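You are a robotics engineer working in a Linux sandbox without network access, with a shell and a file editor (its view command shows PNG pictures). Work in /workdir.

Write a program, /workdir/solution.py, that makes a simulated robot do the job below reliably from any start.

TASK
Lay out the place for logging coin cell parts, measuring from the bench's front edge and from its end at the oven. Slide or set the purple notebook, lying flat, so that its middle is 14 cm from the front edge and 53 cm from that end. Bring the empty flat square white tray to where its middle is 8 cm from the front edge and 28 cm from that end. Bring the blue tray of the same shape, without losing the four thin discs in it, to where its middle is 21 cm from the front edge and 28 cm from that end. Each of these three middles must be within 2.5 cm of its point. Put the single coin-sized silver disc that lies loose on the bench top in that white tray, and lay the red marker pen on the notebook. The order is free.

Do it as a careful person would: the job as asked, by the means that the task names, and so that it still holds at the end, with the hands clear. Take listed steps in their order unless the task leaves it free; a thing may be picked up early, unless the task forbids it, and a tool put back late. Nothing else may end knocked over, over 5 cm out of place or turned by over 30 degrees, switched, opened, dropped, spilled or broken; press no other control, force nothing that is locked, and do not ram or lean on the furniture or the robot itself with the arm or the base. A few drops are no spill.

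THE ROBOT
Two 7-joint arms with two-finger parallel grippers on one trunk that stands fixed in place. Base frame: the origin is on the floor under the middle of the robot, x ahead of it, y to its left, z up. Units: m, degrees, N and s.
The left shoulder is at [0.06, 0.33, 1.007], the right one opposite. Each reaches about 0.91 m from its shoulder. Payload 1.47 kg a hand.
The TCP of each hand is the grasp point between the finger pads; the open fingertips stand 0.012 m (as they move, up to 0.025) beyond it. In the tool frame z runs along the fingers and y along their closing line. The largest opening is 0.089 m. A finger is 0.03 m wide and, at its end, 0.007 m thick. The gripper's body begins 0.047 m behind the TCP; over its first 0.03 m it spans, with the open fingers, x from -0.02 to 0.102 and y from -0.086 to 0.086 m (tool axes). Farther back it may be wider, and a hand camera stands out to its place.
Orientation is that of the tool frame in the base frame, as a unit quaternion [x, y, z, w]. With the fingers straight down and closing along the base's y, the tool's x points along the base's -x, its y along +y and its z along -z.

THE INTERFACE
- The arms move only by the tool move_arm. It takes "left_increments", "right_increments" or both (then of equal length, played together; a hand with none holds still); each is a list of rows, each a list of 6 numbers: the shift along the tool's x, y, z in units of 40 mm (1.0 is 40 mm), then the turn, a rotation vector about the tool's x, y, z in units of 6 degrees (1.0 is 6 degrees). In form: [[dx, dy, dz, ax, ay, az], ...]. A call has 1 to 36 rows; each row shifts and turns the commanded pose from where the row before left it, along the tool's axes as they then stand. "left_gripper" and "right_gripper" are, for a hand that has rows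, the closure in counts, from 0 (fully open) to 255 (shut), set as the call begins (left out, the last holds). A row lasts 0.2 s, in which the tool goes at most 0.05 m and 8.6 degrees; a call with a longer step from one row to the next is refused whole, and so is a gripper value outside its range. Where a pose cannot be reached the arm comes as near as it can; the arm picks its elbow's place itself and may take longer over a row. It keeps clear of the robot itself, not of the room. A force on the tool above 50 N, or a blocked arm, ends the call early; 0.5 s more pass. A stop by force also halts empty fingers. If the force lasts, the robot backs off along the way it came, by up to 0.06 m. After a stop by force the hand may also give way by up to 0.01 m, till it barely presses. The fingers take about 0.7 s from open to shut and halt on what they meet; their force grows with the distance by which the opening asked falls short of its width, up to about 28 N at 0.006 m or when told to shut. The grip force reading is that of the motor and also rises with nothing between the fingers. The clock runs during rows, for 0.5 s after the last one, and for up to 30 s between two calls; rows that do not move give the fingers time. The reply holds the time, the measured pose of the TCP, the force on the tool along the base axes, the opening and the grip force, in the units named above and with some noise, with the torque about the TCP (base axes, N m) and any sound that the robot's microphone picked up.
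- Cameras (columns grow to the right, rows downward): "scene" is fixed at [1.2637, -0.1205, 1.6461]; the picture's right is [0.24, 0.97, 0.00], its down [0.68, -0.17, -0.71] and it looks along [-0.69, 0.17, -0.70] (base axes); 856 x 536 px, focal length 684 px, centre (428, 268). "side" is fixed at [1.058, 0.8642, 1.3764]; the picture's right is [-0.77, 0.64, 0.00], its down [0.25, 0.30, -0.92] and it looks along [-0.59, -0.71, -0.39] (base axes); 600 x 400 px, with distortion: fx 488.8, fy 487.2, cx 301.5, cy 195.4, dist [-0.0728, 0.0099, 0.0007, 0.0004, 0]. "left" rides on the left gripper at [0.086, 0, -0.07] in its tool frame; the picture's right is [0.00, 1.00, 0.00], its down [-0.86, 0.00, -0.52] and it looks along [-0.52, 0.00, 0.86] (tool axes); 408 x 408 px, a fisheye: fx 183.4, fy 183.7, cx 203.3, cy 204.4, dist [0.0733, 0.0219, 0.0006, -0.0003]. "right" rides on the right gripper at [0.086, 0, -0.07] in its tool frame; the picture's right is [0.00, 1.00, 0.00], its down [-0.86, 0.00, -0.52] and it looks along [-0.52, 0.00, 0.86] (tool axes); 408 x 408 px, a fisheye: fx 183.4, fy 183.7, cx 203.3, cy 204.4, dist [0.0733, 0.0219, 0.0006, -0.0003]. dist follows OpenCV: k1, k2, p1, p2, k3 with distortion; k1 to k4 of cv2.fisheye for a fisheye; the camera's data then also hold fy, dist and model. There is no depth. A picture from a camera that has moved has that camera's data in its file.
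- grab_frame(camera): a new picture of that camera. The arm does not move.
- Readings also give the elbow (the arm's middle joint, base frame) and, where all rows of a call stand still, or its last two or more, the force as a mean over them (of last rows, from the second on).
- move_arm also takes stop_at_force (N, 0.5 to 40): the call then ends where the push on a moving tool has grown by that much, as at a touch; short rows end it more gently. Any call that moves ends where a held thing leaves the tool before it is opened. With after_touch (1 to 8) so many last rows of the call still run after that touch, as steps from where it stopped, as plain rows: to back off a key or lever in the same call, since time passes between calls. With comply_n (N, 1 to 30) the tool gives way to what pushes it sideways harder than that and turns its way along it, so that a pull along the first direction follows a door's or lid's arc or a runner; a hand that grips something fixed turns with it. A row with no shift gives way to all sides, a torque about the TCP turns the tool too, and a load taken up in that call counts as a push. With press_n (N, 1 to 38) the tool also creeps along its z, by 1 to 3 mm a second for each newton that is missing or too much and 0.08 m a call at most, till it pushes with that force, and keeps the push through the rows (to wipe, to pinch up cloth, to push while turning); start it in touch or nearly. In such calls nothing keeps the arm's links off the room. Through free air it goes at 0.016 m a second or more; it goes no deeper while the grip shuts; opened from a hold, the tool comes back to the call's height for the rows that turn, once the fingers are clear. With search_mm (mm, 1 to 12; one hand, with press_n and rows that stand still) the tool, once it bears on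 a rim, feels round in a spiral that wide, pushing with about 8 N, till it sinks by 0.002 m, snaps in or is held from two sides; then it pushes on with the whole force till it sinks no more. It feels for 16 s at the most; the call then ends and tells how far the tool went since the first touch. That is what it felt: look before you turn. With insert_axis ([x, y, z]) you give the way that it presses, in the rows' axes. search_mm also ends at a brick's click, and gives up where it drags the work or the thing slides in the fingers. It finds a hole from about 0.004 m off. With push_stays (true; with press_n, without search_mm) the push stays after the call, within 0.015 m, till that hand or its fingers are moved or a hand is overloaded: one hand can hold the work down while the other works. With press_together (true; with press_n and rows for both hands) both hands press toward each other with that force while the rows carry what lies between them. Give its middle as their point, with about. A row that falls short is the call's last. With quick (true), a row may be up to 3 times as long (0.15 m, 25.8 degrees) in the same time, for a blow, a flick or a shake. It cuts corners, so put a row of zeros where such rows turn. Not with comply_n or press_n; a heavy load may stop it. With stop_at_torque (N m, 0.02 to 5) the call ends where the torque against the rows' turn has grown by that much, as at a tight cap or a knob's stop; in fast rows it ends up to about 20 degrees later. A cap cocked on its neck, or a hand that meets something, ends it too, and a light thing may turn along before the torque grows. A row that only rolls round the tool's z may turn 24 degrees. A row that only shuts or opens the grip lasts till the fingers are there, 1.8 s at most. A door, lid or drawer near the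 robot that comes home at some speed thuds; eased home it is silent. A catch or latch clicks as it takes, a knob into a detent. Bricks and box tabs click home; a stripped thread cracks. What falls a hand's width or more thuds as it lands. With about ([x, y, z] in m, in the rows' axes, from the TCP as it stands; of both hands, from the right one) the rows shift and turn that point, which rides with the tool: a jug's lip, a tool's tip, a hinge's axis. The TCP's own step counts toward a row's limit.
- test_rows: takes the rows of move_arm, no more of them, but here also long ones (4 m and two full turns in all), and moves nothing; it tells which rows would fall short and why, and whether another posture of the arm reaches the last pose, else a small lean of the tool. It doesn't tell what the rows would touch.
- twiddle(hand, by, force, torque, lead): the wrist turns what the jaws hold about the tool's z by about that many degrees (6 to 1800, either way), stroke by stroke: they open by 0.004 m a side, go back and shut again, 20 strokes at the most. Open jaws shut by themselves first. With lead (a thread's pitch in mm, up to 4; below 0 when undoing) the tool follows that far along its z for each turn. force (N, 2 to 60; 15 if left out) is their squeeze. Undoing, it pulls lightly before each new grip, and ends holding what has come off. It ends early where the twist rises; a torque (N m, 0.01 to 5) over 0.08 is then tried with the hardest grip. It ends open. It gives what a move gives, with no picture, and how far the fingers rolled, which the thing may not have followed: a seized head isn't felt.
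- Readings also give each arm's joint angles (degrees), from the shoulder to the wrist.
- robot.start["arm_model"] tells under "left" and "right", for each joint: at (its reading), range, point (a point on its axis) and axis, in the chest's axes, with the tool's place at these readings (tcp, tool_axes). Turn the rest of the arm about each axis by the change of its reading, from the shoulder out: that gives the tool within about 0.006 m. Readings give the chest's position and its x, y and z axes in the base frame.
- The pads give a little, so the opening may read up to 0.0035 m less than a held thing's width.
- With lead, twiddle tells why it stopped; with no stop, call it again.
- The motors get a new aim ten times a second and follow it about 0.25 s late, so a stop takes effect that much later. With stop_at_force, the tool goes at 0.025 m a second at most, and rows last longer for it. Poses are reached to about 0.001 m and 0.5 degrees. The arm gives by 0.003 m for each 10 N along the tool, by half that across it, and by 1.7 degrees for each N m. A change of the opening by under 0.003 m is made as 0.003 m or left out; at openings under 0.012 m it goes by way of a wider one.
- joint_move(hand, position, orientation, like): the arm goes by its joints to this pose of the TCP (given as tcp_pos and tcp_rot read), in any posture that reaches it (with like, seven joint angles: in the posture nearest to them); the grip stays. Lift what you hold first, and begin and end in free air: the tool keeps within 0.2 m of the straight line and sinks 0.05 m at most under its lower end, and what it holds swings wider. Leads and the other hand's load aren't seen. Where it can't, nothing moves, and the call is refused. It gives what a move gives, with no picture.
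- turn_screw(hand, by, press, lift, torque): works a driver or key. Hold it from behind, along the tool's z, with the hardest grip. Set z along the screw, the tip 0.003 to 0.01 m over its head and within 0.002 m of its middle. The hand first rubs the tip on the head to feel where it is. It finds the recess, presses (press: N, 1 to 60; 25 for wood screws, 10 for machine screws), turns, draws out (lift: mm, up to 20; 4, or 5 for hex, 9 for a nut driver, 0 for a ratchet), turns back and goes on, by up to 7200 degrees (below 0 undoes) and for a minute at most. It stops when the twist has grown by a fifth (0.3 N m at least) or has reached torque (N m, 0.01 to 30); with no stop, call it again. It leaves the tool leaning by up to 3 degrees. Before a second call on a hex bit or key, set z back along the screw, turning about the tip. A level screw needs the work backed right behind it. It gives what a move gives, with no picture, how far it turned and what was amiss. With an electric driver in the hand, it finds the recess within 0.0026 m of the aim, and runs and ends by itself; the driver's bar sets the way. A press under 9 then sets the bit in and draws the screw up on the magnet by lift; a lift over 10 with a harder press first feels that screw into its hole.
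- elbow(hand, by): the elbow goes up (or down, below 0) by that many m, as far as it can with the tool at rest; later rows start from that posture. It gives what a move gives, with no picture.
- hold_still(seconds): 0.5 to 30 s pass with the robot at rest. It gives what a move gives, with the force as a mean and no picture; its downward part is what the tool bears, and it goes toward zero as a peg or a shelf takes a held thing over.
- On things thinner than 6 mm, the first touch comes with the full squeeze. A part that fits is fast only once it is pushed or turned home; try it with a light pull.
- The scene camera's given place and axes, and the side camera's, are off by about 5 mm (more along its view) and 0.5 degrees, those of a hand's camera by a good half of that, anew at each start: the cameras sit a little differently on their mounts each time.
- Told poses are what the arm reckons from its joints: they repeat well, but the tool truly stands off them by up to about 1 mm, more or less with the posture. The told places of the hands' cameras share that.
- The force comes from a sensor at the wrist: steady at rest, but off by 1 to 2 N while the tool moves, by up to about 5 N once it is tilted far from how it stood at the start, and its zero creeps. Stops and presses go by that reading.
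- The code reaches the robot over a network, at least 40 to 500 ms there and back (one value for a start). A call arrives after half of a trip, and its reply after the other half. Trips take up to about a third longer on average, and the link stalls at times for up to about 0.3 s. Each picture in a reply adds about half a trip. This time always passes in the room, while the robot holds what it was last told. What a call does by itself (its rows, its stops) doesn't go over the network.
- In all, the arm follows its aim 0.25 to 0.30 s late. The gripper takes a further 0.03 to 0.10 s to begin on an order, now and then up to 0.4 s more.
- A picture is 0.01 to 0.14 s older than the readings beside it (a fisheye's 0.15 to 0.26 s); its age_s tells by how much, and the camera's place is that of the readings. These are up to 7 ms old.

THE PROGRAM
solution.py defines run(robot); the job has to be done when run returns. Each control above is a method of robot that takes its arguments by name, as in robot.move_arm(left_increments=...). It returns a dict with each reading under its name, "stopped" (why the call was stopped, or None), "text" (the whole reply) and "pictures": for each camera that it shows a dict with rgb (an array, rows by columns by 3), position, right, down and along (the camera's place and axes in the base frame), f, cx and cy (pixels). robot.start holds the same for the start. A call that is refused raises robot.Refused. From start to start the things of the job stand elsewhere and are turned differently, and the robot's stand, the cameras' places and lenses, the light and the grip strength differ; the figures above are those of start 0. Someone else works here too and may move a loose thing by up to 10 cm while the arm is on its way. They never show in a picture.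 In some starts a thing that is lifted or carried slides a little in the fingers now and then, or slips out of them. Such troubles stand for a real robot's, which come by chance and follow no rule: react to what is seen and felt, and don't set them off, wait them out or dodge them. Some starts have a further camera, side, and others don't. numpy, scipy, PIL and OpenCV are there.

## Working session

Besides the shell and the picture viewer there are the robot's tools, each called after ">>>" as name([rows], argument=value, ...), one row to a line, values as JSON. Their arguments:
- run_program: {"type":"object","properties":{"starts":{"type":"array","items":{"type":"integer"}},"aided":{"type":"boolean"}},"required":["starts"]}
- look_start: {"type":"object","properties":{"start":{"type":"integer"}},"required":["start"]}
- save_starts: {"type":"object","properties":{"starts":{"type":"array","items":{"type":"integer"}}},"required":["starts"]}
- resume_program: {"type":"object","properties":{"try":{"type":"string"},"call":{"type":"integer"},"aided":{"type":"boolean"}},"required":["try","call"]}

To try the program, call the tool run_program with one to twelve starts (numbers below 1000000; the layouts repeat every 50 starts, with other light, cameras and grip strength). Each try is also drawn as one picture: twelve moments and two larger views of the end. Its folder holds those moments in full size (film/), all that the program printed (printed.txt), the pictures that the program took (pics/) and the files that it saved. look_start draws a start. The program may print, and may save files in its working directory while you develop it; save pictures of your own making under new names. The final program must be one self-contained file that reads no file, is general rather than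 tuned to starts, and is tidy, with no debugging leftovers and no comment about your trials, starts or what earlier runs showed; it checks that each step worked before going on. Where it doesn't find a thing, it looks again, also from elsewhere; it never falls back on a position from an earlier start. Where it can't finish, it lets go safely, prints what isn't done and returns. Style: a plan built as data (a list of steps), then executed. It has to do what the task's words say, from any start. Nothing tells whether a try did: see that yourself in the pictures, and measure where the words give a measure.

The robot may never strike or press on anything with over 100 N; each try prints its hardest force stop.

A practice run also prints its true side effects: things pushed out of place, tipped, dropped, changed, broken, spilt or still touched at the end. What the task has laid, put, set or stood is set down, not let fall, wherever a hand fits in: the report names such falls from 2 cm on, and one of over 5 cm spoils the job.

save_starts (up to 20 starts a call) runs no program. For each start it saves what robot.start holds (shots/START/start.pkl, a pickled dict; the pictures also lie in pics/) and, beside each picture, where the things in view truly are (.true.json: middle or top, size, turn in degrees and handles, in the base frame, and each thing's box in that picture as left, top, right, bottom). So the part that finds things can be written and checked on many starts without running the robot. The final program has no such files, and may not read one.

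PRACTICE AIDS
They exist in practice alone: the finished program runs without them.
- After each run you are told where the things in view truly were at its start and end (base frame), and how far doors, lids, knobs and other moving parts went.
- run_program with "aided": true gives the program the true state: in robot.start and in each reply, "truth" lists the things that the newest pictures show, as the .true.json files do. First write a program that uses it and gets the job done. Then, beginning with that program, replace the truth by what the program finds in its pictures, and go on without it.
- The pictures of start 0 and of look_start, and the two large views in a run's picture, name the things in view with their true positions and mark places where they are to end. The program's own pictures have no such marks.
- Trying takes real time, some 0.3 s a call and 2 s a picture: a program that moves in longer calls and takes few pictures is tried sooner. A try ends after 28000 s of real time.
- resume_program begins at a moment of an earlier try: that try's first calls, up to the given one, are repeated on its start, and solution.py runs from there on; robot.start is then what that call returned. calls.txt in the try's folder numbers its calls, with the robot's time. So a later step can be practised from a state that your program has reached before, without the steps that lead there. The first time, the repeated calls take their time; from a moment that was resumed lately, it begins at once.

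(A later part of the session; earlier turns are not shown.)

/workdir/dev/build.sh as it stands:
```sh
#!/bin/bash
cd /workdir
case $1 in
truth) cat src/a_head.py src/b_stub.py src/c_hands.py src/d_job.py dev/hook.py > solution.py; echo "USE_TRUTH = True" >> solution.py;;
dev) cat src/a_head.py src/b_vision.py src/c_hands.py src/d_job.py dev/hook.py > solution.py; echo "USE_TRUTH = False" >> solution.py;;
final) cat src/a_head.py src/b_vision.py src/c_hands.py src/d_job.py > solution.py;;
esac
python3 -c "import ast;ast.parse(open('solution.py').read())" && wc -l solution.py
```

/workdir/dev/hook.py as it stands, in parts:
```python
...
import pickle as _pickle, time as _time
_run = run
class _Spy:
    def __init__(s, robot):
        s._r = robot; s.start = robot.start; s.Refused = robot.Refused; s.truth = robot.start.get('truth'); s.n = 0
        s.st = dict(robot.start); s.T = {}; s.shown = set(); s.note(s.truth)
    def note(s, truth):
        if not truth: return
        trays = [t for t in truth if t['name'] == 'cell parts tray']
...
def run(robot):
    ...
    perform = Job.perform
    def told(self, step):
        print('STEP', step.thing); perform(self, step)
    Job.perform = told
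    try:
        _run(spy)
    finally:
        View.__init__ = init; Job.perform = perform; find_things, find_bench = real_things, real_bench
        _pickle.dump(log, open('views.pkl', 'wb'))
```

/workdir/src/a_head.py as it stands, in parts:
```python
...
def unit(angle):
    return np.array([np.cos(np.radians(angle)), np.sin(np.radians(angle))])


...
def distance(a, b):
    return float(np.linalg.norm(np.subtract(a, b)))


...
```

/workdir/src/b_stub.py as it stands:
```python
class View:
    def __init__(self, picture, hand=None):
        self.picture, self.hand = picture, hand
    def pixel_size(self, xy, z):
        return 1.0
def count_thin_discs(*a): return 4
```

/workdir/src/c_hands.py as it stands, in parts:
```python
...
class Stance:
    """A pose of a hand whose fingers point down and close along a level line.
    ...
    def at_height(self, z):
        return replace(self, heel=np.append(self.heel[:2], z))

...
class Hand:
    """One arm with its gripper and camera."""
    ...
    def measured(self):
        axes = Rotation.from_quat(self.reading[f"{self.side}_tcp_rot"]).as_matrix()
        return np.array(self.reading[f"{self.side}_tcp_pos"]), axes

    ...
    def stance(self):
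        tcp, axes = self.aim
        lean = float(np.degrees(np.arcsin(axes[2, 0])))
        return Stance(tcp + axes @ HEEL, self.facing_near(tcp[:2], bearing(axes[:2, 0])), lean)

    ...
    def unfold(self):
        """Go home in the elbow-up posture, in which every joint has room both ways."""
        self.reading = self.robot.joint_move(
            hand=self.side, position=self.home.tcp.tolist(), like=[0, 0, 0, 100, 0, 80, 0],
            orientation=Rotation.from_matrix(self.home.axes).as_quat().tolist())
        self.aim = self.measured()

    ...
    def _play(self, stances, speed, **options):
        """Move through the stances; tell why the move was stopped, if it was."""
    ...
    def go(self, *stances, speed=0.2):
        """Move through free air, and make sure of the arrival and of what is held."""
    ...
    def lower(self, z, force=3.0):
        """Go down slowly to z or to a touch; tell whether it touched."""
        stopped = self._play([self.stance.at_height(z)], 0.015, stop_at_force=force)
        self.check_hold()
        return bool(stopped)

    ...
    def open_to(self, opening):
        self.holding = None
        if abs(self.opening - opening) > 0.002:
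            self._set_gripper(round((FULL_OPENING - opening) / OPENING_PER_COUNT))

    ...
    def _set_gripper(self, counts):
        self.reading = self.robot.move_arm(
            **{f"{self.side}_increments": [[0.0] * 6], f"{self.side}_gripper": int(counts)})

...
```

>>> run_program(starts=[2], aided=true)

```text
start 2: the program ran to its end; ended at 260 s after 145 calls; force stops 0; side effects: none; picture: runs/007_start2/film.png
truly, at the start (base frame, m): notebook middle [0.676, 0.522, 0.866], turned -90.0 degrees; front strip of the bench top [0.67, 0.65, 0.86], turned -90.0 degrees; cell parts tray middle [0.613, -0.22, 0.867], turned -88.0 degrees; cell parts tray middle [0.77, -0.217, 0.867], turned 111.0 degrees; coin cell can middle [0.772, -0.005, 0.861], turned -9.0 degrees; marker pen middle [0.61, -0.015, 0.869], turned -15.0 degrees
truly, at the end (base frame, m): notebook middle [0.672, 0.132, 0.866], turned -90.0 degrees; front strip of the bench top [0.67, 0.65, 0.86], turned -90.0 degrees; cell parts tray middle [0.608, -0.118, 0.867], turned -89.0 degrees; cell parts tray middle [0.739, -0.119, 0.867], turned 90.0 degrees; coin cell can middle [0.607, -0.118, 0.865], turned -9.0 degrees; marker pen middle [0.673, 0.13, 0.882], turned 0.0 degrees; coin cell spacer middle [0.725, -0.137, 0.864], turned 90.0 degrees; coin cell spacer middle [0.724, -0.104, 0.864], turned 90.0 degrees; coin cell spacer middle [0.756, -0.137, 0.864], turned 90.0 degrees; coin cell spacer middle [0.755, -0.104, 0.864], turned 90.0 degrees
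truly, parts that move: mixer cup slides from 0 (shut) to 3 (open) mm: -0 at the start, -0 to -0 on the way, -0 at the end; stirrer plate heat dial turns from 270 (shut) to 0 (open) degrees: 270 at the start, 270 to 270 on the way, 270 at the end; pellet press power button slides from 0 (shut) to 2 (open) mm: -0 at the start, -0 to -0 on the way, -0 at the end; pellet press release button slides from 0 (shut) to 2 (open) mm: -0 at the start, -0 to -0 on the way, -0 at the end; pellet press start button slides from 0 (shut) to 2 (open) mm: -0 at the start, -0 to -0 on the way, -0 at the end; pellet press guard door turns from 0 (shut) to 115 (open) degrees: 0 at the start, 0 to 0 on the way, 0 at the end; top bench unit drawer slides from 0 (shut) to 475 (open) mm: 0 at the start, 0 to 0 on the way, 0 at the end; second bench unit drawer slides from 0 (shut) to 475 (open) mm: 0 at the start, 0 to 0 on the way, 0 at the end
44] w 0.0890 F [0.1, -0.7, -0.1] q [2, 10, 18, 118, 2, 27, -12]  
STEP blue tray
   #126 t225.7 move_ r n4  pos [0.7525, -0.1786, 0.9397] w 0.0890 F [0.3, 0.1, 0.2] q [4, 38, 11, 71, -5, 55, -6]  
   #128 t227.5 move_ r n1 {'right_gripper': 179} pos [0.7525, -0.1795, 0.939] w 0.0269 F [0.3, -0.5, -0.2] q [4, 38, 10, 72, -5, 54, -6]  
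   #129 t228.5 move_ r n1  pos [0.7525, -0.1795, 0.939] w 0.0269 F [0.3, -0.6, -0.2] q [4, 38, 10, 72, -5, 54, -6]  
   #130 t232.3 move_ r n15 {'stop_at_force': 3.0} pos [0.7526, -0.1797, 0.895] w 0.0269 F [0.3, -0.6, -0.1] q [4, 40, 10, 75, -6, 48, -6]  
   #131 t233.7 move_ r n1 {'right_gripper': 255} pos [0.7526, -0.1796, 0.8954] w 0.0029 F [0.3, -0.5, 0.1] q [4, 40, 10, 76, -6, 48, -6]  
      TRUE blue tray now [0.769, -0.216, 0.874] yaw 111.0 tilt 0 (was [0.77, -0.216, 0.867] yaw 111.0)
   #132 t234.7 move_ r n1  pos [0.7525, -0.1796, 0.9023] w 0.0029 F [0.1, -0.5, -0.7] q [4, 40, 10, 75, -5, 49, -6]  
      TRUE blue tray now [0.74, -0.121, 0.874] yaw 90.0 tilt 0 (was [0.769, -0.216, 0.874] yaw 111.0)
   #133 t237.1 move_ r n8  pos [0.7371, -0.08, 0.9025] w 0.0029 F [0.3, -0.7, -0.6] q [20, 44, 2, 67, -9, 54, 26]  
      TRUE blue tray now [0.739, -0.119, 0.867] yaw 90.0 tilt 0 (was [0.74, -0.121, 0.874] yaw 90.0)
   #134 t238.9 move_ r n5 {'stop_at_force': 2.5} pos [0.737, -0.079, 0.8955] w 0.0029 F [0.1, -0.6, 0.6] q [20, 44, 2, 68, -9, 53, 26]  5 (right hand): the force on the tool changed by as much as was asked; the  
   #135 t240.1 move_ r n1 {'right_gripper': 197} pos [0.7368, -0.0799, 0.8955] w 0.0198 F [0.3, -0.5, -0.3] q [20, 44, 2, 68, -9, 53, 26]  
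   #136 t241.7 move_ r n3  pos [0.7368, -0.0789, 0.9383] w 0.0198 F [0.4, -0.5, -0.2] q [20, 43, 3, 64, -9, 59, 25]  
   #137 t243.3 move_ r n1 {'right_gripper': 0} pos [0.7368, -0.0796, 0.9389] w 0.0890 F [0.3, -0.4, -0.3] q [20, 42, 3, 64, -9, 58, 25]  
   #139 t247.5 move_ r n11  pos [0.4351, -0.3296, 1.0815] w 0.0890 F [0.3, -0.4, -0.1] q [4, -20, -4, 118, -1, 81, 1]  
   #140 t249.9 move_ l n8  pos [0.6558, 0.1601, 1.0208] w 0.0883 F [-0.6, 0.0, 0.3] q [13, 16, 3, 91, -1, 57, 0]  
   #142 t252.8 move_ l n8  pos [0.434, 0.3286, 1.083] w 0.0883 F [0.0, -0.1, 0.5] q [5, -20, -3, 118, -1, 82, 1]  
   #143 t256.0 move_ r n8  pos [0.6568, -0.1357, 1.0213] w 0.0890 F [0.4, -0.5, -0.3] q [13, 18, 5, 89, -1, 57, 1]  
   #145 t259.6 move_ r n8  pos [0.435, -0.3298, 1.0814] w 0.0890 F [0.2, -0.5, -0.3] q [4, -20, -3, 118, -1, 81, 0]  
Done: everything is in its place.
```

```bash
cd /workdir; python3 - <<'E'
import re
s=open('dev/hook.py').read()
# send the detailed log to a file, so that only the program's own lines are printed
s=s.replace("_run = run\n","_run = run\n_LOG = []\n_print = print\ndef print(*a):\n    _LOG.append(' '.join(str(x) for x in a))\n    if not str(a[0]).startswith(('   ', 'STEP')): _print(*a)\n")
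s=s.replace("_pickle.dump(log, open('views.pkl', 'wb'))","_pickle.dump(log, open('views.pkl', 'wb')); open('log.txt', 'w').write('\\n'.join(_LOG) + '\\n')")
open('dev/hook.py','w').write(s)
E
dev/build.sh truth
```

```text
911 solution.py
```

>>> run_program(starts=[3,4,5,6,7,8,10,12,24], aided=true)

```text
start 3: the program ran to its end; ended at 165 s after 92 calls; force stops 0; side effects: none; picture: runs/008_start3/film.png
truly, at the start (base frame, m): notebook middle [0.506, 0.379, 0.866], turned -90.0 degrees; front strip of the bench top [0.57, 0.6, 0.86], turned -90.0 degrees; cell parts tray middle [0.576, -0.325, 0.867], turned 168.0 degrees; cell parts tray middle [0.688, -0.282, 0.867], turned -5.0 degrees; coin cell can middle [0.599, -0.248, 0.861], turned 10.0 degrees; marker pen middle [0.566, -0.093, 0.869], turned -179.0 degrees; stirring rod middle [0.73, 0.15, 0.863], turned -88.0 degrees; coin cell spacer middle [0.672, -0.266, 0.864], turned -5.0 degrees; coin cell spacer middle [0.67, -0.297, 0.864], turned -5.0 degrees; coin cell spacer middle [0.705, -0.269, 0.864], turned -5.0 degrees; coin cell spacer middle [0.702, -0.3, 0.864], turned -5.0 degrees; pellet press power button middle [0.83, 0.095, 0.955], slid to -0.0 (shut 0.0, open 0.002); pellet press release button middle [0.857, 0.095, 0.976], slid to -0.0 (shut 0.0, open 0.002)
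truly, at the end (base frame, m): notebook middle [0.571, 0.083, 0.866], turned -90.0 degrees; front strip of the bench top [0.57, 0.6, 0.86], turned -90.0 degrees; cell parts tray middle [0.511, -0.17, 0.867], turned 180.0 degrees; cell parts tray middle [0.64, -0.17, 0.867], turned 0.0 degrees; coin cell can middle [0.51, -0.17, 0.865], turned 10.0 degrees; marker pen middle [0.571, 0.085, 0.882], turned -179.0 degrees; coin cell spacer middle [0.623, -0.186, 0.864], turned -1.0 degrees; coin cell spacer middle [0.624, -0.155, 0.864], turned -1.0 degrees; coin cell spacer middle [0.656, -0.187, 0.864], turned -1.0 degrees; coin cell spacer middle [0.657, -0.156, 0.864], turned 0.0 degrees; stirring rod middle [0.73, 0.15, 0.863], turned -88.0 degrees
truly, parts that move: pellet press power button slides from 0 (shut) to 2 (open) mm: -0 at the start, -0 to -0 on the way, -0 at the end; pellet press release button slides from 0 (shut) to 2 (open) mm: -0 at the start, -0 to -0 on the way, -0 at the end; mixer cup slides from 0 (shut) to 3 (open) mm: -0 at the start, -0 to -0 on the way, -0 at the end; stirrer plate heat dial turns from 270 (shut) to 0 (open) degrees: 270 at the start, 270 to 270 on the way, 270 at the end; stirrer plate stir dial turns from 0 (shut) to 180 (open) degrees: 0 at the start, 0 to 0 on the way, 0 at the end; top bench unit drawer slides from 0 (shut) to 475 (open) mm: 0 at the start, 0 to 0 on the way, 0 at the end; pellet press start button slides from 0 (shut) to 2 (open) mm: -0 at the start, -0 to -0 on the way, -0 at the end
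Done: everything is in its place.

start 4: the program ran to its end; ended at 160 s after 106 calls; force stops 0; side effects: none; picture: runs/008_start4/film.png
truly, at the start (base frame, m): notebook middle [0.56, 0.328, 0.866], turned -90.0 degrees; front strip of the bench top [0.57, 0.7, 0.86], turned -90.0 degrees; cell parts tray middle [0.528, -0.249, 0.867], turned -22.0 degrees; cell parts tray middle [0.646, -0.23, 0.867], turned 80.0 degrees; coin cell can middle [0.643, 0.006, 0.861], turned 178.0 degrees; marker pen middle [0.51, 0.035, 0.869], turned -15.0 degrees; coin cell spacer middle [0.634, -0.212, 0.864], turned 80.0 degrees; coin cell spacer middle [0.628, -0.244, 0.864], turned 80.0 degrees; coin cell spacer middle [0.665, -0.217, 0.864], turned 80.0 degrees; coin cell spacer middle [0.659, -0.25, 0.864], turned 80.0 degrees
truly, at the end (base frame, m): notebook middle [0.572, 0.181, 0.866], turned -90.0 degrees; front strip of the bench top [0.57, 0.7, 0.86], turned -90.0 degrees; cell parts tray middle [0.511, -0.07, 0.867], turned 0.0 degrees; cell parts tray middle [0.64, -0.07, 0.867], turned 90.0 degrees; coin cell can middle [0.511, -0.069, 0.865], turned 178.0 degrees; marker pen middle [0.571, 0.179, 0.881], turned 0.0 degrees; stirring rod middle [0.73, 0.25, 0.863], turned -88.0 degrees; coin cell spacer middle [0.626, -0.087, 0.864], turned 90.0 degrees; coin cell spacer middle [0.658, -0.087, 0.864], turned 89.0 degrees; coin cell spacer middle [0.627, -0.054, 0.864], turned 90.0 degrees; coin cell spacer middle [0.659, -0.055, 0.864], turned 89.0 degrees; pellet press power button middle [0.83, 0.195, 0.955], slid to -0.0 (shut 0.0, open 0.002)
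truly, parts that move: pellet press power button slides from 0 (shut) to 2 (open) mm: -0 at the start, -0 to -0 on the way, -0 at the end; stirrer plate stir dial turns from 0 (shut) to 180 (open) degrees: 0 at the start, 0 to 0 on the way, 0 at the end; stirrer plate heat dial turns from 270 (shut) to 0 (open) degrees: 270 at the start, 270 to 270 on the way, 270 at the end; mixer cup slides from 0 (shut) to 3 (open) mm: -0 at the start, -0 to -0 on the way, -0 at the end; pellet press release button slides from 0 (shut) to 2 (open) mm: -0 at the start, -0 to -0 on the way, -0 at the end; pellet press start button slides from 0 (shut) to 2 (open) mm: -0 at the start, -0 to -0 on the way, -0 at the end
blue tray: the right hand has no proper hold (opening 0.0000 m)
Done: everything is in its place.

start 5: the program ran to its end; ended at 157 s after 102 calls; force stops 0; side effects: none; picture: runs/008_start5/film.png
truly, at the start (base frame, m): notebook middle [0.593, 0.216, 0.866], turned -90.0 degrees; front strip of the bench top [0.57, 0.65, 0.86], turned -90.0 degrees; cell parts tray middle [0.483, -0.254, 0.867], turned -147.0 degrees; cell parts tray middle [0.648, -0.291, 0.867], turned 62.0 degrees; coin cell can middle [0.63, -0.02, 0.861], turned -90.0 degrees; marker pen middle [0.51, -0.015, 0.869], turned -15.0 degrees; coin cell spacer middle [0.627, -0.299, 0.864], turned 62.0 degrees; coin cell spacer middle [0.642, -0.27, 0.864], turned 62.0 degrees; coin cell spacer middle [0.654, -0.314, 0.864], turned 62.0 degrees; coin cell spacer middle [0.67, -0.284, 0.864], turned 62.0 degrees
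truly, at the end (base frame, m): notebook middle [0.573, 0.132, 0.866], turned -90.0 degrees; front strip of the bench top [0.57, 0.65, 0.86], turned -90.0 degrees; cell parts tray middle [0.511, -0.122, 0.867], turned -180.0 degrees; cell parts tray middle [0.64, -0.12, 0.867], turned 90.0 degrees; coin cell can middle [0.511, -0.122, 0.865], turned -90.0 degrees; marker pen middle [0.573, 0.13, 0.882], turned 0.0 degrees; coin cell spacer middle [0.625, -0.137, 0.864], turned 91.0 degrees; coin cell spacer middle [0.656, -0.136, 0.864], turned 91.0 degrees; coin cell spacer middle [0.624, -0.104, 0.864], turned 91.0 degrees; coin cell spacer middle [0.655, -0.103, 0.864], turned 91.0 degrees; stirring rod middle [0.73, 0.2, 0.863], turned -88.0 degrees
truly, parts that move: mixer cup slides from 0 (shut) to 3 (open) mm: -0 at the start, -0 to -0 on the way, -0 at the end; stirrer plate heat dial turns from 270 (shut) to 0 (open) degrees: 270 at the start, 270 to 270 on the way, 270 at the end; stirrer plate stir dial turns from 0 (shut) to 180 (open) degrees: 0 at the start, 0 to 0 on the way, 0 at the end; top bench unit drawer slides from 0 (shut) to 475 (open) mm: 0 at the start, 0 to 0 on the way, 0 at the end; pellet press power button slides from 0 (shut) to 2 (open) mm: -0 at the start, -0 to -0 on the way, -0 at the end; pellet press release button slides from 0 (shut) to 2 (open) mm: -0 at the start, -0 to -0 on the way, -0 at the end; pellet press start button slides from 0 (shut) to 2 (open) mm: -0 at the start, -0 to -0 on the way, -0 at the end; pellet press guard door turns from 0 (shut) to 115 (open) degrees: 0 at the start, 0 to 0 on the way, 0 at the end
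notebook: the fingers did not meet it
Done: everything is in its place.

start 6: the program ran to its end; ended at 193 s after 106 calls; force stops 0; side effects: none; picture: runs/008_start6/film.png
truly, at the start (base frame, m): notebook middle [0.57, 0.437, 0.866], turned -90.0 degrees; front strip of the bench top [0.62, 0.65, 0.86], turned -90.0 degrees; cell parts tray middle [0.557, -0.271, 0.867], turned -170.0 degrees; cell parts tray middle [0.698, -0.23, 0.867], turned 144.0 degrees; coin cell can middle [0.737, -0.025, 0.861], turned 134.0 degrees; marker pen middle [0.56, -0.015, 0.869], turned -15.0 degrees; coin cell spacer middle [0.676, -0.233, 0.864], turned 144.0 degrees; coin cell spacer middle [0.694, -0.208, 0.864], turned 144.0 degrees; coin cell spacer middle [0.703, -0.252, 0.864], turned 144.0 degrees; coin cell spacer middle [0.721, -0.227, 0.864], turned 144.0 degrees
truly, at the end (base frame, m): notebook middle [0.622, 0.131, 0.866], turned -89.0 degrees; front strip of the bench top [0.62, 0.65, 0.86], turned -90.0 degrees; cell parts tray middle [0.561, -0.119, 0.867], turned -180.0 degrees; cell parts tray middle [0.689, -0.12, 0.867], turned 180.0 degrees; coin cell can middle [0.56, -0.119, 0.865], turned 134.0 degrees; marker pen middle [0.622, 0.132, 0.883], turned 1.0 degrees; coin cell spacer middle [0.673, -0.135, 0.864], turned 180.0 degrees; coin cell spacer middle [0.673, -0.104, 0.864], turned 180.0 degrees; coin cell spacer middle [0.706, -0.135, 0.864], turned 180.0 degrees; coin cell spacer middle [0.706, -0.104, 0.864], turned 180.0 degrees; stirring rod middle [0.78, 0.2, 0.863], turned -88.0 degrees
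truly, parts that move: mixer cup slides from 0 (shut) to 3 (open) mm: -0 at the start, -0 to -0 on the way, -0 at the end; stirrer plate heat dial turns from 270 (shut) to 0 (open) degrees: 270 at the start, 270 to 270 on the way, 270 at the end; stirrer plate stir dial turns from 0 (shut) to 180 (open) degrees: 0 at the start, 0 to 0 on the way, 0 at the end; top bench unit drawer slides from 0 (shut) to 475 (open) mm: 0 at the start, 0 to 0 on the way, 0 at the end; pellet press power button slides from 0 (shut) to 2 (open) mm: -0 at the start, -0 to -0 on the way, -0 at the end; pellet press release button slides from 0 (shut) to 2 (open) mm: -0 at the start, -0 to -0 on the way, -0 at the end; pellet press start button slides from 0 (shut) to 2 (open) mm: -0 at the start, -0 to -0 on the way, -0 at the end
white tray: the right hand has no proper hold (opening 0.0000 m)
Done: everything is in its place.

start 7: the program ran to its end; ended at 207 s after 105 calls; force stops 0; side effects: none; picture: runs/008_start7/film.png
truly, at the start (base frame, m): notebook middle [0.676, 0.4, 0.866], turned -90.0 degrees; front strip of the bench top [0.67, 0.7, 0.86], turned -90.0 degrees; cell parts tray middle [0.633, -0.172, 0.867], turned -175.0 degrees; cell parts tray middle [0.749, -0.187, 0.867], turned -163.0 degrees; coin cell can middle [0.772, 0.008, 0.861], turned 104.0 degrees; marker pen middle [0.61, 0.035, 0.869], turned -15.0 degrees; coin cell spacer middle [0.729, -0.176, 0.864], turned -163.0 degrees; coin cell spacer middle [0.738, -0.206, 0.864], turned -163.0 degrees; coin cell spacer middle [0.761, -0.167, 0.864], turned -163.0 degrees; coin cell spacer middle [0.77, -0.197, 0.864], turned -163.0 degrees
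truly, at the end (base frame, m): notebook middle [0.674, 0.181, 0.866], turned -89.0 degrees; front strip of the bench top [0.67, 0.7, 0.86], turned -90.0 degrees; cell parts tray middle [0.611, -0.07, 0.867], turned 180.0 degrees; cell parts tray middle [0.74, -0.071, 0.867], turned -180.0 degrees; coin cell can middle [0.611, -0.071, 0.865], turned 108.0 degrees; marker pen middle [0.675, 0.18, 0.882], turned 1.0 degrees; coin cell spacer middle [0.724, -0.085, 0.864], turned 179.0 degrees
truly, parts that move: stirrer plate stir dial turns from 0 (shut) to 180 (open) degrees: 0 at the start, 0 to 0 on the way, 0 at the end; mixer cup slides from 0 (shut) to 3 (open) mm: -0 at the start, -0 to -0 on the way, -0 at the end; pellet press power button slides from 0 (shut) to 2 (open) mm: -0 at the start, -0 to -0 on the way, -0 at the end; pellet press release button slides from 0 (shut) to 2 (open) mm: -0 at the start, -0 to -0 on the way, -0 at the end; top bench unit drawer slides from 0 (shut) to 475 (open) mm: 0 at the start, 0 to 0 on the way, 0 at the end; stirrer plate heat dial turns from 270 (shut) to 0 (open) degrees: 270 at the start, 270 to 270 on the way, 270 at the end
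silver disc: the left hand has no proper hold (opening 0.0000 m)
Done: everything is in its place.

start 8: the program ran to its end; ended at 221 s after 134 calls; force stops 0; side effects: none; picture: runs/008_start8/film.png
truly, at the start (base frame, m): notebook middle [0.622, 0.337, 0.866], turned -90.0 degrees; front strip of the bench top [0.67, 0.65, 0.86], turned -90.0 degrees; cell parts tray middle [0.581, -0.289, 0.867], turned 60.0 degrees; cell parts tray middle [0.781, -0.277, 0.867], turned -1.0 degrees; coin cell can middle [0.724, -0.051, 0.861], turned -16.0 degrees; marker pen middle [0.592, -0.023, 0.869], turned -179.0 degrees
truly, at the end (base frame, m): notebook middle [0.671, 0.132, 0.866], turned -86.0 degrees; front strip of the bench top [0.67, 0.65, 0.86], turned -90.0 degrees; cell parts tray middle [0.61, -0.121, 0.867], turned 90.0 degrees; cell parts tray middle [0.741, -0.121, 0.867], turned -1.0 degrees; coin cell can middle [0.611, -0.12, 0.865], turned -17.0 degrees; marker pen middle [0.671, 0.134, 0.882], turned -176.0 degrees; coin cell spacer middle [0.723, -0.136, 0.864], turned 0.0 degrees; coin cell spacer middle [0.724, -0.105, 0.864], turned 0.0 degrees; coin cell spacer middle [0.756, -0.136, 0.864], turned 0.0 degrees; coin cell spacer middle [0.757, -0.105, 0.864], turned 0.0 degrees
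truly, parts that move: mixer cup slides from 0 (shut) to 3 (open) mm: -0 at the start, -0 to -0 on the way, -0 at the end; stirrer plate heat dial turns from 270 (shut) to 0 (open) degrees: 270 at the start, 270 to 270 on the way, 270 at the end; pellet press power button slides from 0 (shut) to 2 (open) mm: -0 at the start, -0 to -0 on the way, -0 at the end; pellet press release button slides from 0 (shut) to 2 (open) mm: -0 at the start, -0 to -0 on the way, -0 at the end; pellet press start button slides from 0 (shut) to 2 (open) mm: -0 at the start, -0 to -0 on the way, -0 at the end; top bench unit drawer slides from 0 (shut) to 475 (open) mm: 0 at the start, 0 to 0 on the way, 0 at the end; pellet press guard door turns from 0 (shut) to 115 (open) degrees: 0 at the start, 0 to 0 on the way, 0 at the end; second bench unit drawer slides from 0 (shut) to 475 (open) mm: 0 at the start, 0 to 0 on the way, 0 at the end
silver disc: the right hand has no proper hold (opening 0.0000 m)
silver disc: the right hand has no proper hold (opening 0.0000 m)
Done: everything is in its place.

start 10: the program ran to its end; ended at 160 s after 92 calls; force stops 0; side effects: none; picture: runs/008_start10/film.png
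truly, at the start (base frame, m): notebook middle [0.563, 0.325, 0.866], turned -90.0 degrees; front strip of the bench top [0.62, 0.6, 0.86], turned -90.0 degrees; cell parts tray middle [0.592, -0.353, 0.867], turned -79.0 degrees; cell parts tray middle [0.714, -0.327, 0.867], turned -21.0 degrees; coin cell can middle [0.659, -0.068, 0.861], turned 120.0 degrees; marker pen middle [0.56, -0.065, 0.869], turned -15.0 degrees
truly, at the end (base frame, m): notebook middle [0.618, 0.083, 0.866], turned -90.0 degrees; front strip of the bench top [0.62, 0.6, 0.86], turned -90.0 degrees; cell parts tray middle [0.56, -0.169, 0.867], turned -90.0 degrees; cell parts tray middle [0.69, -0.17, 0.867], turned 0.0 degrees; coin cell can middle [0.56, -0.17, 0.865], turned 120.0 degrees; marker pen middle [0.618, 0.082, 0.882], turned 0.0 degrees; coin cell spacer middle [0.673, -0.187, 0.864], turned 0.0 degrees; coin cell spacer middle [0.673, -0.156, 0.864], turned 0.0 degrees; coin cell spacer middle [0.706, -0.187, 0.864], turned 0.0 degrees; coin cell spacer middle [0.706, -0.156, 0.864], turned 0.0 degrees; stirring rod middle [0.78, 0.15, 0.863], turned -88.0 degrees
truly, parts that move: mixer cup slides from 0 (shut) to 3 (open) mm: -0 at the start, -0 to -0 on the way, -0 at the end; stirrer plate heat dial turns from 270 (shut) to 0 (open) degrees: 270 at the start, 270 to 270 on the way, 270 at the end; stirrer plate stir dial turns from 0 (shut) to 180 (open) degrees: 0 at the start, 0 to 0 on the way, 0 at the end; top bench unit drawer slides from 0 (shut) to 475 (open) mm: 0 at the start, 0 to 0 on the way, 0 at the end; pellet press power button slides from 0 (shut) to 2 (open) mm: -0 at the start, -0 to -0 on the way, -0 at the end; pellet press release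 button slides from 0 (shut) to 2 (open) mm: -0 at the start, -0 to -0 on the way, -0 at the end
Done: everything is in its place.

start 12: the program ran to its end; ended at 191 s after 112 calls; force stops 0; side effects: none; picture: runs/008_start12/film.png
truly, at the start (base frame, m): notebook middle [0.603, 0.39, 0.866], turned -90.0 degrees; front strip of the bench top [0.57, 0.65, 0.86], turned -90.0 degrees; cell parts tray middle [0.497, -0.276, 0.867], turned 145.0 degrees; cell parts tray middle [0.632, -0.253, 0.867], turned 177.0 degrees; coin cell can middle [0.44, 0.14, 0.861], turned -74.0 degrees; marker pen middle [0.51, -0.015, 0.869], turned -15.0 degrees; coin cell spacer middle [0.617, -0.236, 0.864], turned 177.0 degrees; coin cell spacer middle [0.615, -0.267, 0.864], turned 177.0 degrees; coin cell spacer middle [0.65, -0.238, 0.864], turned 177.0 degrees; coin cell spacer middle [0.648, -0.269, 0.864], turned 177.0 degrees; stirring rod middle [0.73, 0.2, 0.863], turned -88.0 degrees
truly, at the end (base frame, m): notebook middle [0.579, 0.134, 0.866], turned -89.0 degrees; front strip of the bench top [0.57, 0.65, 0.86], turned -90.0 degrees; cell parts tray middle [0.509, -0.119, 0.867], turned -180.0 degrees; cell parts tray middle [0.64, -0.116, 0.867], turned 180.0 degrees; coin cell can middle [0.509, -0.12, 0.865], turned 13.0 degrees; marker pen middle [0.58, 0.133, 0.881], turned 1.0 degrees; coin cell spacer middle [0.623, -0.135, 0.864], turned -178.0 degrees; coin cell spacer middle [0.623, -0.102, 0.864], turned -180.0 degrees; coin cell spacer middle [0.657, -0.132, 0.864], turned -180.0 degrees; coin cell spacer middle [0.656, -0.101, 0.864], turned -180.0 degrees; stirring rod middle [0.73, 0.2, 0.863], turned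 -88.0 degrees
truly, parts that move: mixer cup slides from 0 (shut) to 3 (open) mm: -0 at the start, -0 to -0 on the way, -0 at the end; stirrer plate heat dial turns from 270 (shut) to 0 (open) degrees: 270 at the start, 270 to 270 on the way, 270 at the end; stirrer plate stir dial turns from 0 (shut) to 180 (open) degrees: 0 at the start, 0 to 0 on the way, 0 at the end; top bench unit drawer slides from 0 (shut) to 475 (open) mm: 0 at the start, 0 to 0 on the way, 0 at the end; pellet press power button slides from 0 (shut) to 2 (open) mm: -0 at the start, -0 to -0 on the way, -0 at the end; pellet press release button slides from 0 (shut) to 2 (open) mm: -0 at the start, -0 to -0 on the way, -0 at the end; pellet press start button slides from 0 (shut) to 2 (open) mm: -0 at the start, -0 to -0 on the way, -0 at the end; pellet press guard door turns from 0 (shut) to 115 (open) degrees: 0 at the start, 0 to 0 on the way, 0 at the end
silver disc: the left hand has no proper hold (opening 0.0000 m)
silver disc: the left hand cannot get a view of that place
Done: everything is in its place.

start 24: the program ran to its end; ended at 223 s after 119 calls; force stops 0; side effects: none; picture: runs/008_start24/film.png
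truly, at the start (base frame, m): notebook middle [0.604, 0.389, 0.866], turned -90.0 degrees; front strip of the bench top [0.67, 0.65, 0.86], turned -90.0 degrees; cell parts tray middle [0.631, -0.279, 0.867], turned 134.0 degrees; cell parts tray middle [0.772, -0.27, 0.867], turned 50.0 degrees; coin cell can middle [0.791, -0.003, 0.861], turned 15.0 degrees; marker pen middle [0.543, 0.081, 0.869], turned 90.0 degrees
truly, at the end (base frame, m): notebook middle [0.67, 0.132, 0.866], turned -89.0 degrees; front strip of the bench top [0.67, 0.65, 0.86], turned -90.0 degrees; cell parts tray middle [0.611, -0.119, 0.867], turned 90.0 degrees; cell parts tray middle [0.74, -0.12, 0.867], turned 90.0 degrees; coin cell can middle [0.61, -0.119, 0.865], turned 15.0 degrees; marker pen middle [0.67, 0.133, 0.882], turned -179.0 degrees; coin cell spacer middle [0.725, -0.137, 0.864], turned 90.0 degrees; coin cell spacer middle [0.726, -0.104, 0.864], turned 90.0 degrees; coin cell spacer middle [0.756, -0.137, 0.864], turned 90.0 degrees; coin cell spacer middle [0.757, -0.104, 0.864], turned 90.0 degrees
truly, parts that move: mixer cup slides from 0 (shut) to 3 (open) mm: -0 at the start, -0 to -0 on the way, -0 at the end; stirrer plate heat dial turns from 270 (shut) to 0 (open) degrees: 270 at the start, 270 to 270 on the way, 270 at the end; pellet press power button slides from 0 (shut) to 2 (open) mm: -0 at the start, -0 to -0 on the way, -0 at the end; pellet press release button slides from 0 (shut) to 2 (open) mm: -0 at the start, -0 to -0 on the way, -0 at the end; pellet press start button slides from 0 (shut) to 2 (open) mm: -0 at the start, -0 to -0 on the way, -0 at the end; top bench unit drawer slides from 0 (shut) to 475 (open) mm: 0 at the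 start, 0 to 0 on the way, 0 at the end; pellet press guard door turns from 0 (shut) to 115 (open) degrees: 0 at the start, 0 to 0 on the way, 0 at the end; second bench unit drawer slides from 0 (shut) to 475 (open) mm: 0 at the start, 0 to 0 on the way, 0 at the end
white tray: the right hand has no proper hold (opening 0.0000 m)
Done: everything is in its place.
```

```bash
cd /workdir; cat > dev/ctx.sh <<'E'
#!/bin/bash
# ctx.sh run before after
grep -n -B$2 -A$3 -E '^[a-z].*:|^the ' runs/$1/log.txt | sed -E 's/ q \[[^]]*\]//; s/ F \[[^]]*\]//; s/^[0-9]+[-:] *//; s/the force on the tool changed.*/TOUCH/; s/\((left|right) hand\): //' | cut -c1-170
E
chmod +x dev/ctx.sh; for s in 4 5 6 7 8 12 24; do echo "=== $s"; dev/ctx.sh 008_start$s 5 0; done
```

```text
=== 4
#80 t121.5 move_ r n1 {'right_gripper': 255} pos [0.6073, -0.2235, 0.8912] w 0.0030  
TRUE blue tray now [0.646, -0.23, 0.874] yaw 80.0 tilt 0 (was [0.645, -0.23, 0.867] yaw 80.0)
#81 t122.4 move_ r n1  pos [0.6074, -0.224, 0.8984] w 0.0030  
TRUE blue tray now [0.644, -0.212, 0.867] yaw 80.0 tilt 0 (was [0.646, -0.23, 0.874] yaw 80.0)
#82 t123.8 move_ r n10  pos [0.6056, -0.1594, 0.8984] w 0.0000  5 the held thing left the tool; the commanded pose is now the 
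blue tray: the right hand has no proper hold (opening 0.0000 m)
=== 5
#19 t31.6 move_ r n7  pos [0.4358, -0.3307, 1.0817] w 0.0883  
#20 t33.2 move_ l n5  pos [0.5487, 0.225, 1.0218] w 0.0888  
#22 t36.0 move_ l n10  pos [0.5935, 0.2156, 0.9371] w 0.0888  
#24 t37.4 move_ l n1 {'left_gripper': 139} pos [0.5931, 0.2157, 0.9367] w 0.0404  
#25 t41.0 move_ l n15 {'stop_at_force': 4.0} pos [0.5934, 0.2161, 0.8968] w 0.0408  
notebook: the fingers did not meet it
=== 6
#54 t104.3 move_ r n1 {'right_gripper': 255} pos [0.5501, -0.2324, 0.8917] w 0.0029  
TRUE white tray now [0.556, -0.27, 0.874] yaw -170.0 tilt 0 (was [0.557, -0.27, 0.867] yaw -170.0)
#55 t105.4 move_ r n1  pos [0.55, -0.2323, 0.8988] w 0.0029  
TRUE white tray now [0.556, -0.256, 0.867] yaw -171.0 tilt 0 (was [0.556, -0.27, 0.874] yaw -170.0)
#56 t107.1 move_ r n10  pos [0.5544, -0.1656, 0.8977] w 0.0000  5 the held thing left the tool; the commanded pose is now the 
white tray: the right hand has no proper hold (opening 0.0000 m)
=== 7
#65 t131.1 move_ l n19 {'stop_at_force': 3.0} pos [0.7739, 0.0095, 0.887] w 0.0408  19 TOUCH
TRUE silver disc now [0.774, 0.01, 0.862] yaw 104.0 tilt 1 (was [0.772, 0.008, 0.861] yaw 104.0)
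#66 t132.5 move_ l n1 {'left_gripper': 255} pos [0.7742, 0.0097, 0.8882] w 0.0196  
TRUE silver disc now [0.77, 0.003, 0.861] yaw 107.0 tilt 0 (was [0.774, 0.01, 0.862] yaw 104.0)
#67 t133.8 move_ l n3  pos [0.7729, 0.0084, 0.9019] w 0.0000  3 the held thing left the tool; the commanded pose is now the  
silver disc: the left hand has no proper hold (opening 0.0000 m)
=== 8
#62 t105.2 move_ r n1 {'right_gripper': 139} pos [0.7257, -0.0491, 0.9376] w 0.0400  
#63 t106.0 move_ r n1  pos [0.7257, -0.0491, 0.9376] w 0.0400  
#64 t110.6 move_ r n19 {'stop_at_force': 3.0} pos [0.7264, -0.0494, 0.8871] w 0.0400  19 TOUCH
TRUE silver disc now [0.728, -0.054, 0.862] yaw -23.0 tilt 0 (was [0.724, -0.051, 0.861] yaw -16.0)
#65 t112.2 move_ r n1 {'right_gripper': 255} pos [0.7263, -0.0493, 0.89] w 0.0000  
silver disc: the right hand has no proper hold (opening 0.0000 m)
--
TRUE silver disc now [0.726, -0.055, 0.884] yaw -24.0 tilt 7 (was [0.728, -0.055, 0.863] yaw -24.0)
#77 t130.2 move_ r n3  pos [0.7304, -0.0533, 0.9102] w 0.0200  
TRUE silver disc now [0.688, -0.073, 0.861] yaw -17.0 tilt 0 (was [0.726, -0.055, 0.884] yaw -24.0)
TRUE white tray now [0.608, -0.134, 0.867] yaw 90.0 tilt 0 (was [0.608, -0.121, 0.867] yaw 90.0)
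#78 t131.8 move_ r n9  pos [0.6662, -0.0891, 0.9098] w 0.0000  5 the held thing left the tool; the commanded pose is now the 
silver disc: the right hand has no proper hold (opening 0.0000 m)
=== 12
#68 t116.5 move_ l n1 {'left_gripper': 255} pos [0.4403, 0.1394, 0.8854] w 0.0196  
TRUE silver disc now [0.439, 0.14, 0.883] yaw -74.0 tilt 0 (was [0.44, 0.139, 0.861] yaw -74.0)
#69 t117.8 move_ l n3  pos [0.4396, 0.1399, 0.9067] w 0.0196  
TRUE silver disc now [0.463, 0.039, 0.861] yaw 14.0 tilt 0 (was [0.439, 0.14, 0.883] yaw -74.0)
#70 t120.3 move_ l n17  pos [0.4771, 0.0005, 0.9062] w 0.0000  10 the held thing left the tool; the commanded pose is now the 
silver disc: the left hand has no proper hold (opening 0.0000 m)
#71 t121.4 move_ l n2  pos [0.4769, 0.0009, 0.9358] w 0.0000  
#72 t122.9 move_ l n1 {'left_gripper': 0} pos [0.4772, 0.0009, 0.9353] w 0.0887  
silver disc: the left hand cannot get a view of that place
=== 24
#67 t129.5 move_ r n1 {'right_gripper': 255} pos [0.6012, -0.2489, 0.8919] w 0.0029  
TRUE white tray now [0.63, -0.278, 0.873] yaw 134.0 tilt 0 (was [0.63, -0.278, 0.867] yaw 134.0)
#68 t130.6 move_ r n1  pos [0.6013, -0.2489, 0.898] w 0.0029  
TRUE white tray now [0.613, -0.146, 0.867] yaw 97.0 tilt 0 (was [0.63, -0.278, 0.873] yaw 134.0)
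#69 t134.1 move_ r n13  pos [0.609, -0.0786, 0.8985] w 0.0000  13 the held thing left the tool; the commanded pose is now th 
white tray: the right hand has no proper hold (opening 0.0000 m)
```

```bash
cd /workdir; sed -n '/#1[3-8] /p;/#25 /,/#32 /p' runs/008_start5/log.txt | sed -E 's/ q \[[^]]*\]//' | cut -c1-150; sed -n '/#72 /,/#83 /p' runs/008_start8/log.txt | cut -c1-170
cat src/a_head.py src/b_stub.py src/c_hands.py > solution.py; cat >> solution.py <<'E'
def run(robot):
    hand = Hand(robot, 'right'); hand.unfold()
    robot.grab_frame(camera='scene')
    def coin():
        return [t for t in hand.reading['truth'] if t['name']=='coin cell can'][0]
    home = np.array([0.63, -0.16])
    out=[]
    first=True
    for lean, press in ((0,0),(10,0),(15,0),(20,0),(27,0),(15,0.0015),(27,0.0015)):
        res=[]
        for back in ((0.015,0.005,0.0,0.025) if lean==0 else (-0.006,-0.004,-0.002,0,0.002,0.004,0.006,0.009)):
            c = np.array(coin()['centre'][:2]); f = 10
            st = Stance(np.append(c - back*unit(f) + 0.003*unit(f+90), 0.868), f, lean)
            hand.go(st.at_height(0.90 if first else 0.872)); first=False
            hand.open_to(0.04); hand.go(st.at_height(0.864))
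            hand.lower(0.855)
            z0 = hand.measured()[0][2]
            if press: hand._play([hand.stance.at_height(hand.stance.heel[2]-press)],0.05)
            hand._set_gripper(255)
            w = hand.opening; dz = hand.measured()[0][2]-z0; c1=coin()
            to = home - back*unit(f) if distance(c,home)>0.01 and w>0.01 else hand.stance.heel[:2]
            hand._play([hand.stance.at_height(0.866), Stance(np.append(to,0.866),f,lean), Stance(np.append(to+[0.01,0],0.866),f,lean), Stance(np.append(to,0.866),f,lean)],0.08)
            w2 = hand.opening; c2=coin()
            if w2>0.01: hand.lower(0.855)
            hand.open_to(0.04)
            res.append('%d:%s(dz%.1f,t%d,mv%.0f)'%(back*1000,'ok' if w2>0.01 else ('LOST' if w>0.01 else 'MISS'),dz*1000,c2['tilt'],1000*(np.array(c1['centre'][:2])-c)@unit(f)))
            hand.go(hand.stance.at_height(0.872))
        print(lean,press,' '.join(res))
E
```

```text
   #13 t20.9 move_ r n7  pos [0.4996, -0.1292, 0.9352] w 0.0888 F [0.3, -0.1, -0.2]  
   #15 t22.4 move_ r n1 {'right_gripper': 197} pos [0.4996, -0.129, 0.9353] w 0.0204 F [0.2, 0.1, 0.0]  
   #16 t26.9 move_ r n27 {'stop_at_force': 3.0} pos [0.5, -0.1296, 0.8851] w 0.0204 F [0.0, 0.0, 0.7]  19 (right hand): the force on the tool changed 
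   #17 t28.1 move_ r n3  pos [0.4998, -0.1297, 0.9343] w 0.0204 F [0.0, -0.3, 0.4]  
   #18 t29.5 move_ r n1 {'right_gripper': 0} pos [0.4998, -0.1297, 0.9352] w 0.0883 F [-0.2, -0.3, 0.4]  
   #25 t41.0 move_ l n15 {'stop_at_force': 4.0} pos [0.5934, 0.2161, 0.8968] w 0.0408 F [-0.8, 0.1, 3.2]  
notebook: the fingers did not meet it
   #26 t42.2 move_ l n3  pos [0.5927, 0.2158, 0.936] w 0.0404 F [0.1, -0.5, -0.2]  
   #27 t43.5 move_ l n1 {'left_gripper': 0} pos [0.5929, 0.2159, 0.9364] w 0.0888 F [0.2, -0.4, 0.0]  
   #28 t46.1 move_ l n10  pos [0.5488, 0.2253, 1.0207] w 0.0888 F [0.8, -0.8, -0.7]  
   #30 t47.2 move_ l n1  pos [0.5492, 0.226, 1.0213] w 0.0888 F [0.6, -0.2, -0.1]  
   #32 t50.0 move_ l n10  pos [0.5942, 0.216, 0.9365] w 0.0888 F [0.5, 0.2, 0.2]  
```

>>> run_program(starts=[3], aided=true)

```text
start 3: the program ran to its end; ended at 512 s after 399 calls; force stops 0; side effects: cell can1 on the floor; cell can1 was dropped, not set down; picture: runs/009_start3/film.png
truly, at the start (base frame, m): notebook middle [0.506, 0.379, 0.866], turned -90.0 degrees; front strip of the bench top [0.57, 0.6, 0.86], turned -90.0 degrees; cell parts tray middle [0.576, -0.325, 0.867], turned 168.0 degrees; cell parts tray middle [0.688, -0.282, 0.867], turned -5.0 degrees; coin cell can middle [0.599, -0.248, 0.861], turned 10.0 degrees; marker pen middle [0.566, -0.093, 0.869], turned -179.0 degrees; stirring rod middle [0.73, 0.15, 0.863], turned -88.0 degrees; coin cell spacer middle [0.672, -0.266, 0.864], turned -5.0 degrees; coin cell spacer middle [0.67, -0.297, 0.864], turned -5.0 degrees; coin cell spacer middle [0.705, -0.269, 0.864], turned -5.0 degrees; coin cell spacer middle [0.702, -0.3, 0.864], turned -5.0 degrees; pellet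 press power button middle [0.83, 0.095, 0.955], slid to -0.0 (shut 0.0, open 0.002); pellet press release button middle [0.857, 0.095, 0.976], slid to -0.0 (shut 0.0, open 0.002)
truly, at the end (base frame, m): notebook middle [0.506, 0.379, 0.866], turned -90.0 degrees; front strip of the bench top [0.57, 0.6, 0.86], turned -90.0 degrees; cell parts tray middle [0.576, -0.325, 0.867], turned 168.0 degrees; cell parts tray middle [0.688, -0.282, 0.867], turned -5.0 degrees; coin cell can middle [0.268, -0.204, 0.001], turned 118.0 degrees; marker pen middle [0.569, -0.086, 0.869], turned -171.0 degrees; stirring rod middle [0.73, 0.15, 0.863], turned -88.0 degrees; pellet press power button middle [0.83, 0.095, 0.955], slid to -0.0 (shut 0.0, open 0.002); coin cell spacer middle [0.672, -0.266, 0.864], turned -5.0 degrees; coin cell spacer middle [0.67, -0.297, 0.864], turned -5.0 degrees; pellet press release button middle [0.857, 0.095, 0.976], slid to -0.0 (shut 0.0, open 0.002)
truly, parts that move: pellet press power button slides from 0 (shut) to 2 (open) mm: -0 at the start, -0 to -0 on the way, -0 at the end; pellet press release button slides from 0 (shut) to 2 (open) mm: -0 at the start, -0 to -0 on the way, -0 at the end; mixer cup slides from 0 (shut) to 3 (open) mm: -0 at the start, -0 to -0 on the way, -0 at the end; stirrer plate heat dial turns from 270 (shut) to 0 (open) degrees: 270 at the start, 270 to 270 on the way, 270 at the end; top bench unit drawer slides from 0 (shut) to 475 (open) mm: 0 at the start, 0 to 0 on the way, 0 at the end; stirrer plate stir dial turns from 0 (shut) to 180 (open) degrees: 0 at the start, 0 to 0 on the way, 0 at the end; second bench unit drawer slides from 0 (shut) to 475 (open) mm: 0 at the start, 0 to 0 on the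 way, 0 at the end
0 0 15:ok(dz1.2,t0,mv-0) 5:ok(dz1.3,t0,mv-0) 0:ok(dz0.9,t1,mv0) 25:ok(dz1.0,t1,mv0)
10 0 -6:MISS(dz0.2,t0,mv-8) -4:MISS(dz0.1,t0,mv-37) -2:ok(dz1.1,t0,mv-0) 0:ok(dz1.1,t1,mv0) 2:ok(dz1.1,t1,mv1) 4:ok(dz1.4,t1,mv1) 6:MISS(dz0.1,t0,mv0) 9:MISS(dz0.3,t0,mv0)
15 0 -6:MISS(dz0.4,t0,mv-4) -4:MISS(dz0.1,t0,mv0) -2:MISS(dz0.2,t0,mv-1) 0:MISS(dz0.2,t0,mv0) 2:ok(dz1.4,t0,mv0) 4:MISS(dz2.6,t0,mv2) 6:MISS(dz2.4,t0,mv2) 9:MISS(dz2.8,t0,mv2)
20 0 -6:MISS(dz0.1,t0,mv-8) -4:MISS(dz0.2,t0,mv-9) -2:ok(dz1.1,t0,mv0) 0:ok(dz1.1,t0,mv0) 2:ok(dz1.0,t0,mv-0) 4:ok(dz1.0,t1,mv1) 6:MISS(dz2.7,t0,mv5) 9:MISS(dz0.3,t0,mv7)
27 0 -6:MISS(dz0.2,t0,mv-8) -4:ok(dz0.9,t0,mv0) -2:ok(dz1.2,t0,mv-1) 0:ok(dz1.1,t0,mv0) 2:LOST(dz1.1,t0,mv-1) 4:MISS(dz0.2,t0,mv11) 6:MISS(dz2.8,t0,mv4) 9:MISS(dz1.2,t0,mv4)
15 0.0015 -6:MISS(dz0.2,t0,mv-31) -4:MISS(dz0.3,t0,mv-28) -2:MISS(dz-0.1,t180,mv-354) 0:MISS(dz-0.9,t180,mv0) 2:MISS(dz-0.8,t180,mv0) 4:MISS(dz-0.6,t180,mv0) 6:MISS(dz-1.2,t180,mv0) 9:MISS(dz-1.1,t180,mv0)
27 0.0015 -6:MISS(dz-2.2,t180,mv0) -4:MISS(dz-1.3,t180,mv0) -2:MISS(dz-0.7,t180,mv0) 0:MISS(dz-1.7,t180,mv0) 2:MISS(dz-2.0,t180,mv0) 4:MISS(dz-2.3,t180,mv0) 6:MISS(dz-0.7,t180,mv0) 9:MISS(dz-1.1,t180,mv0)
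```

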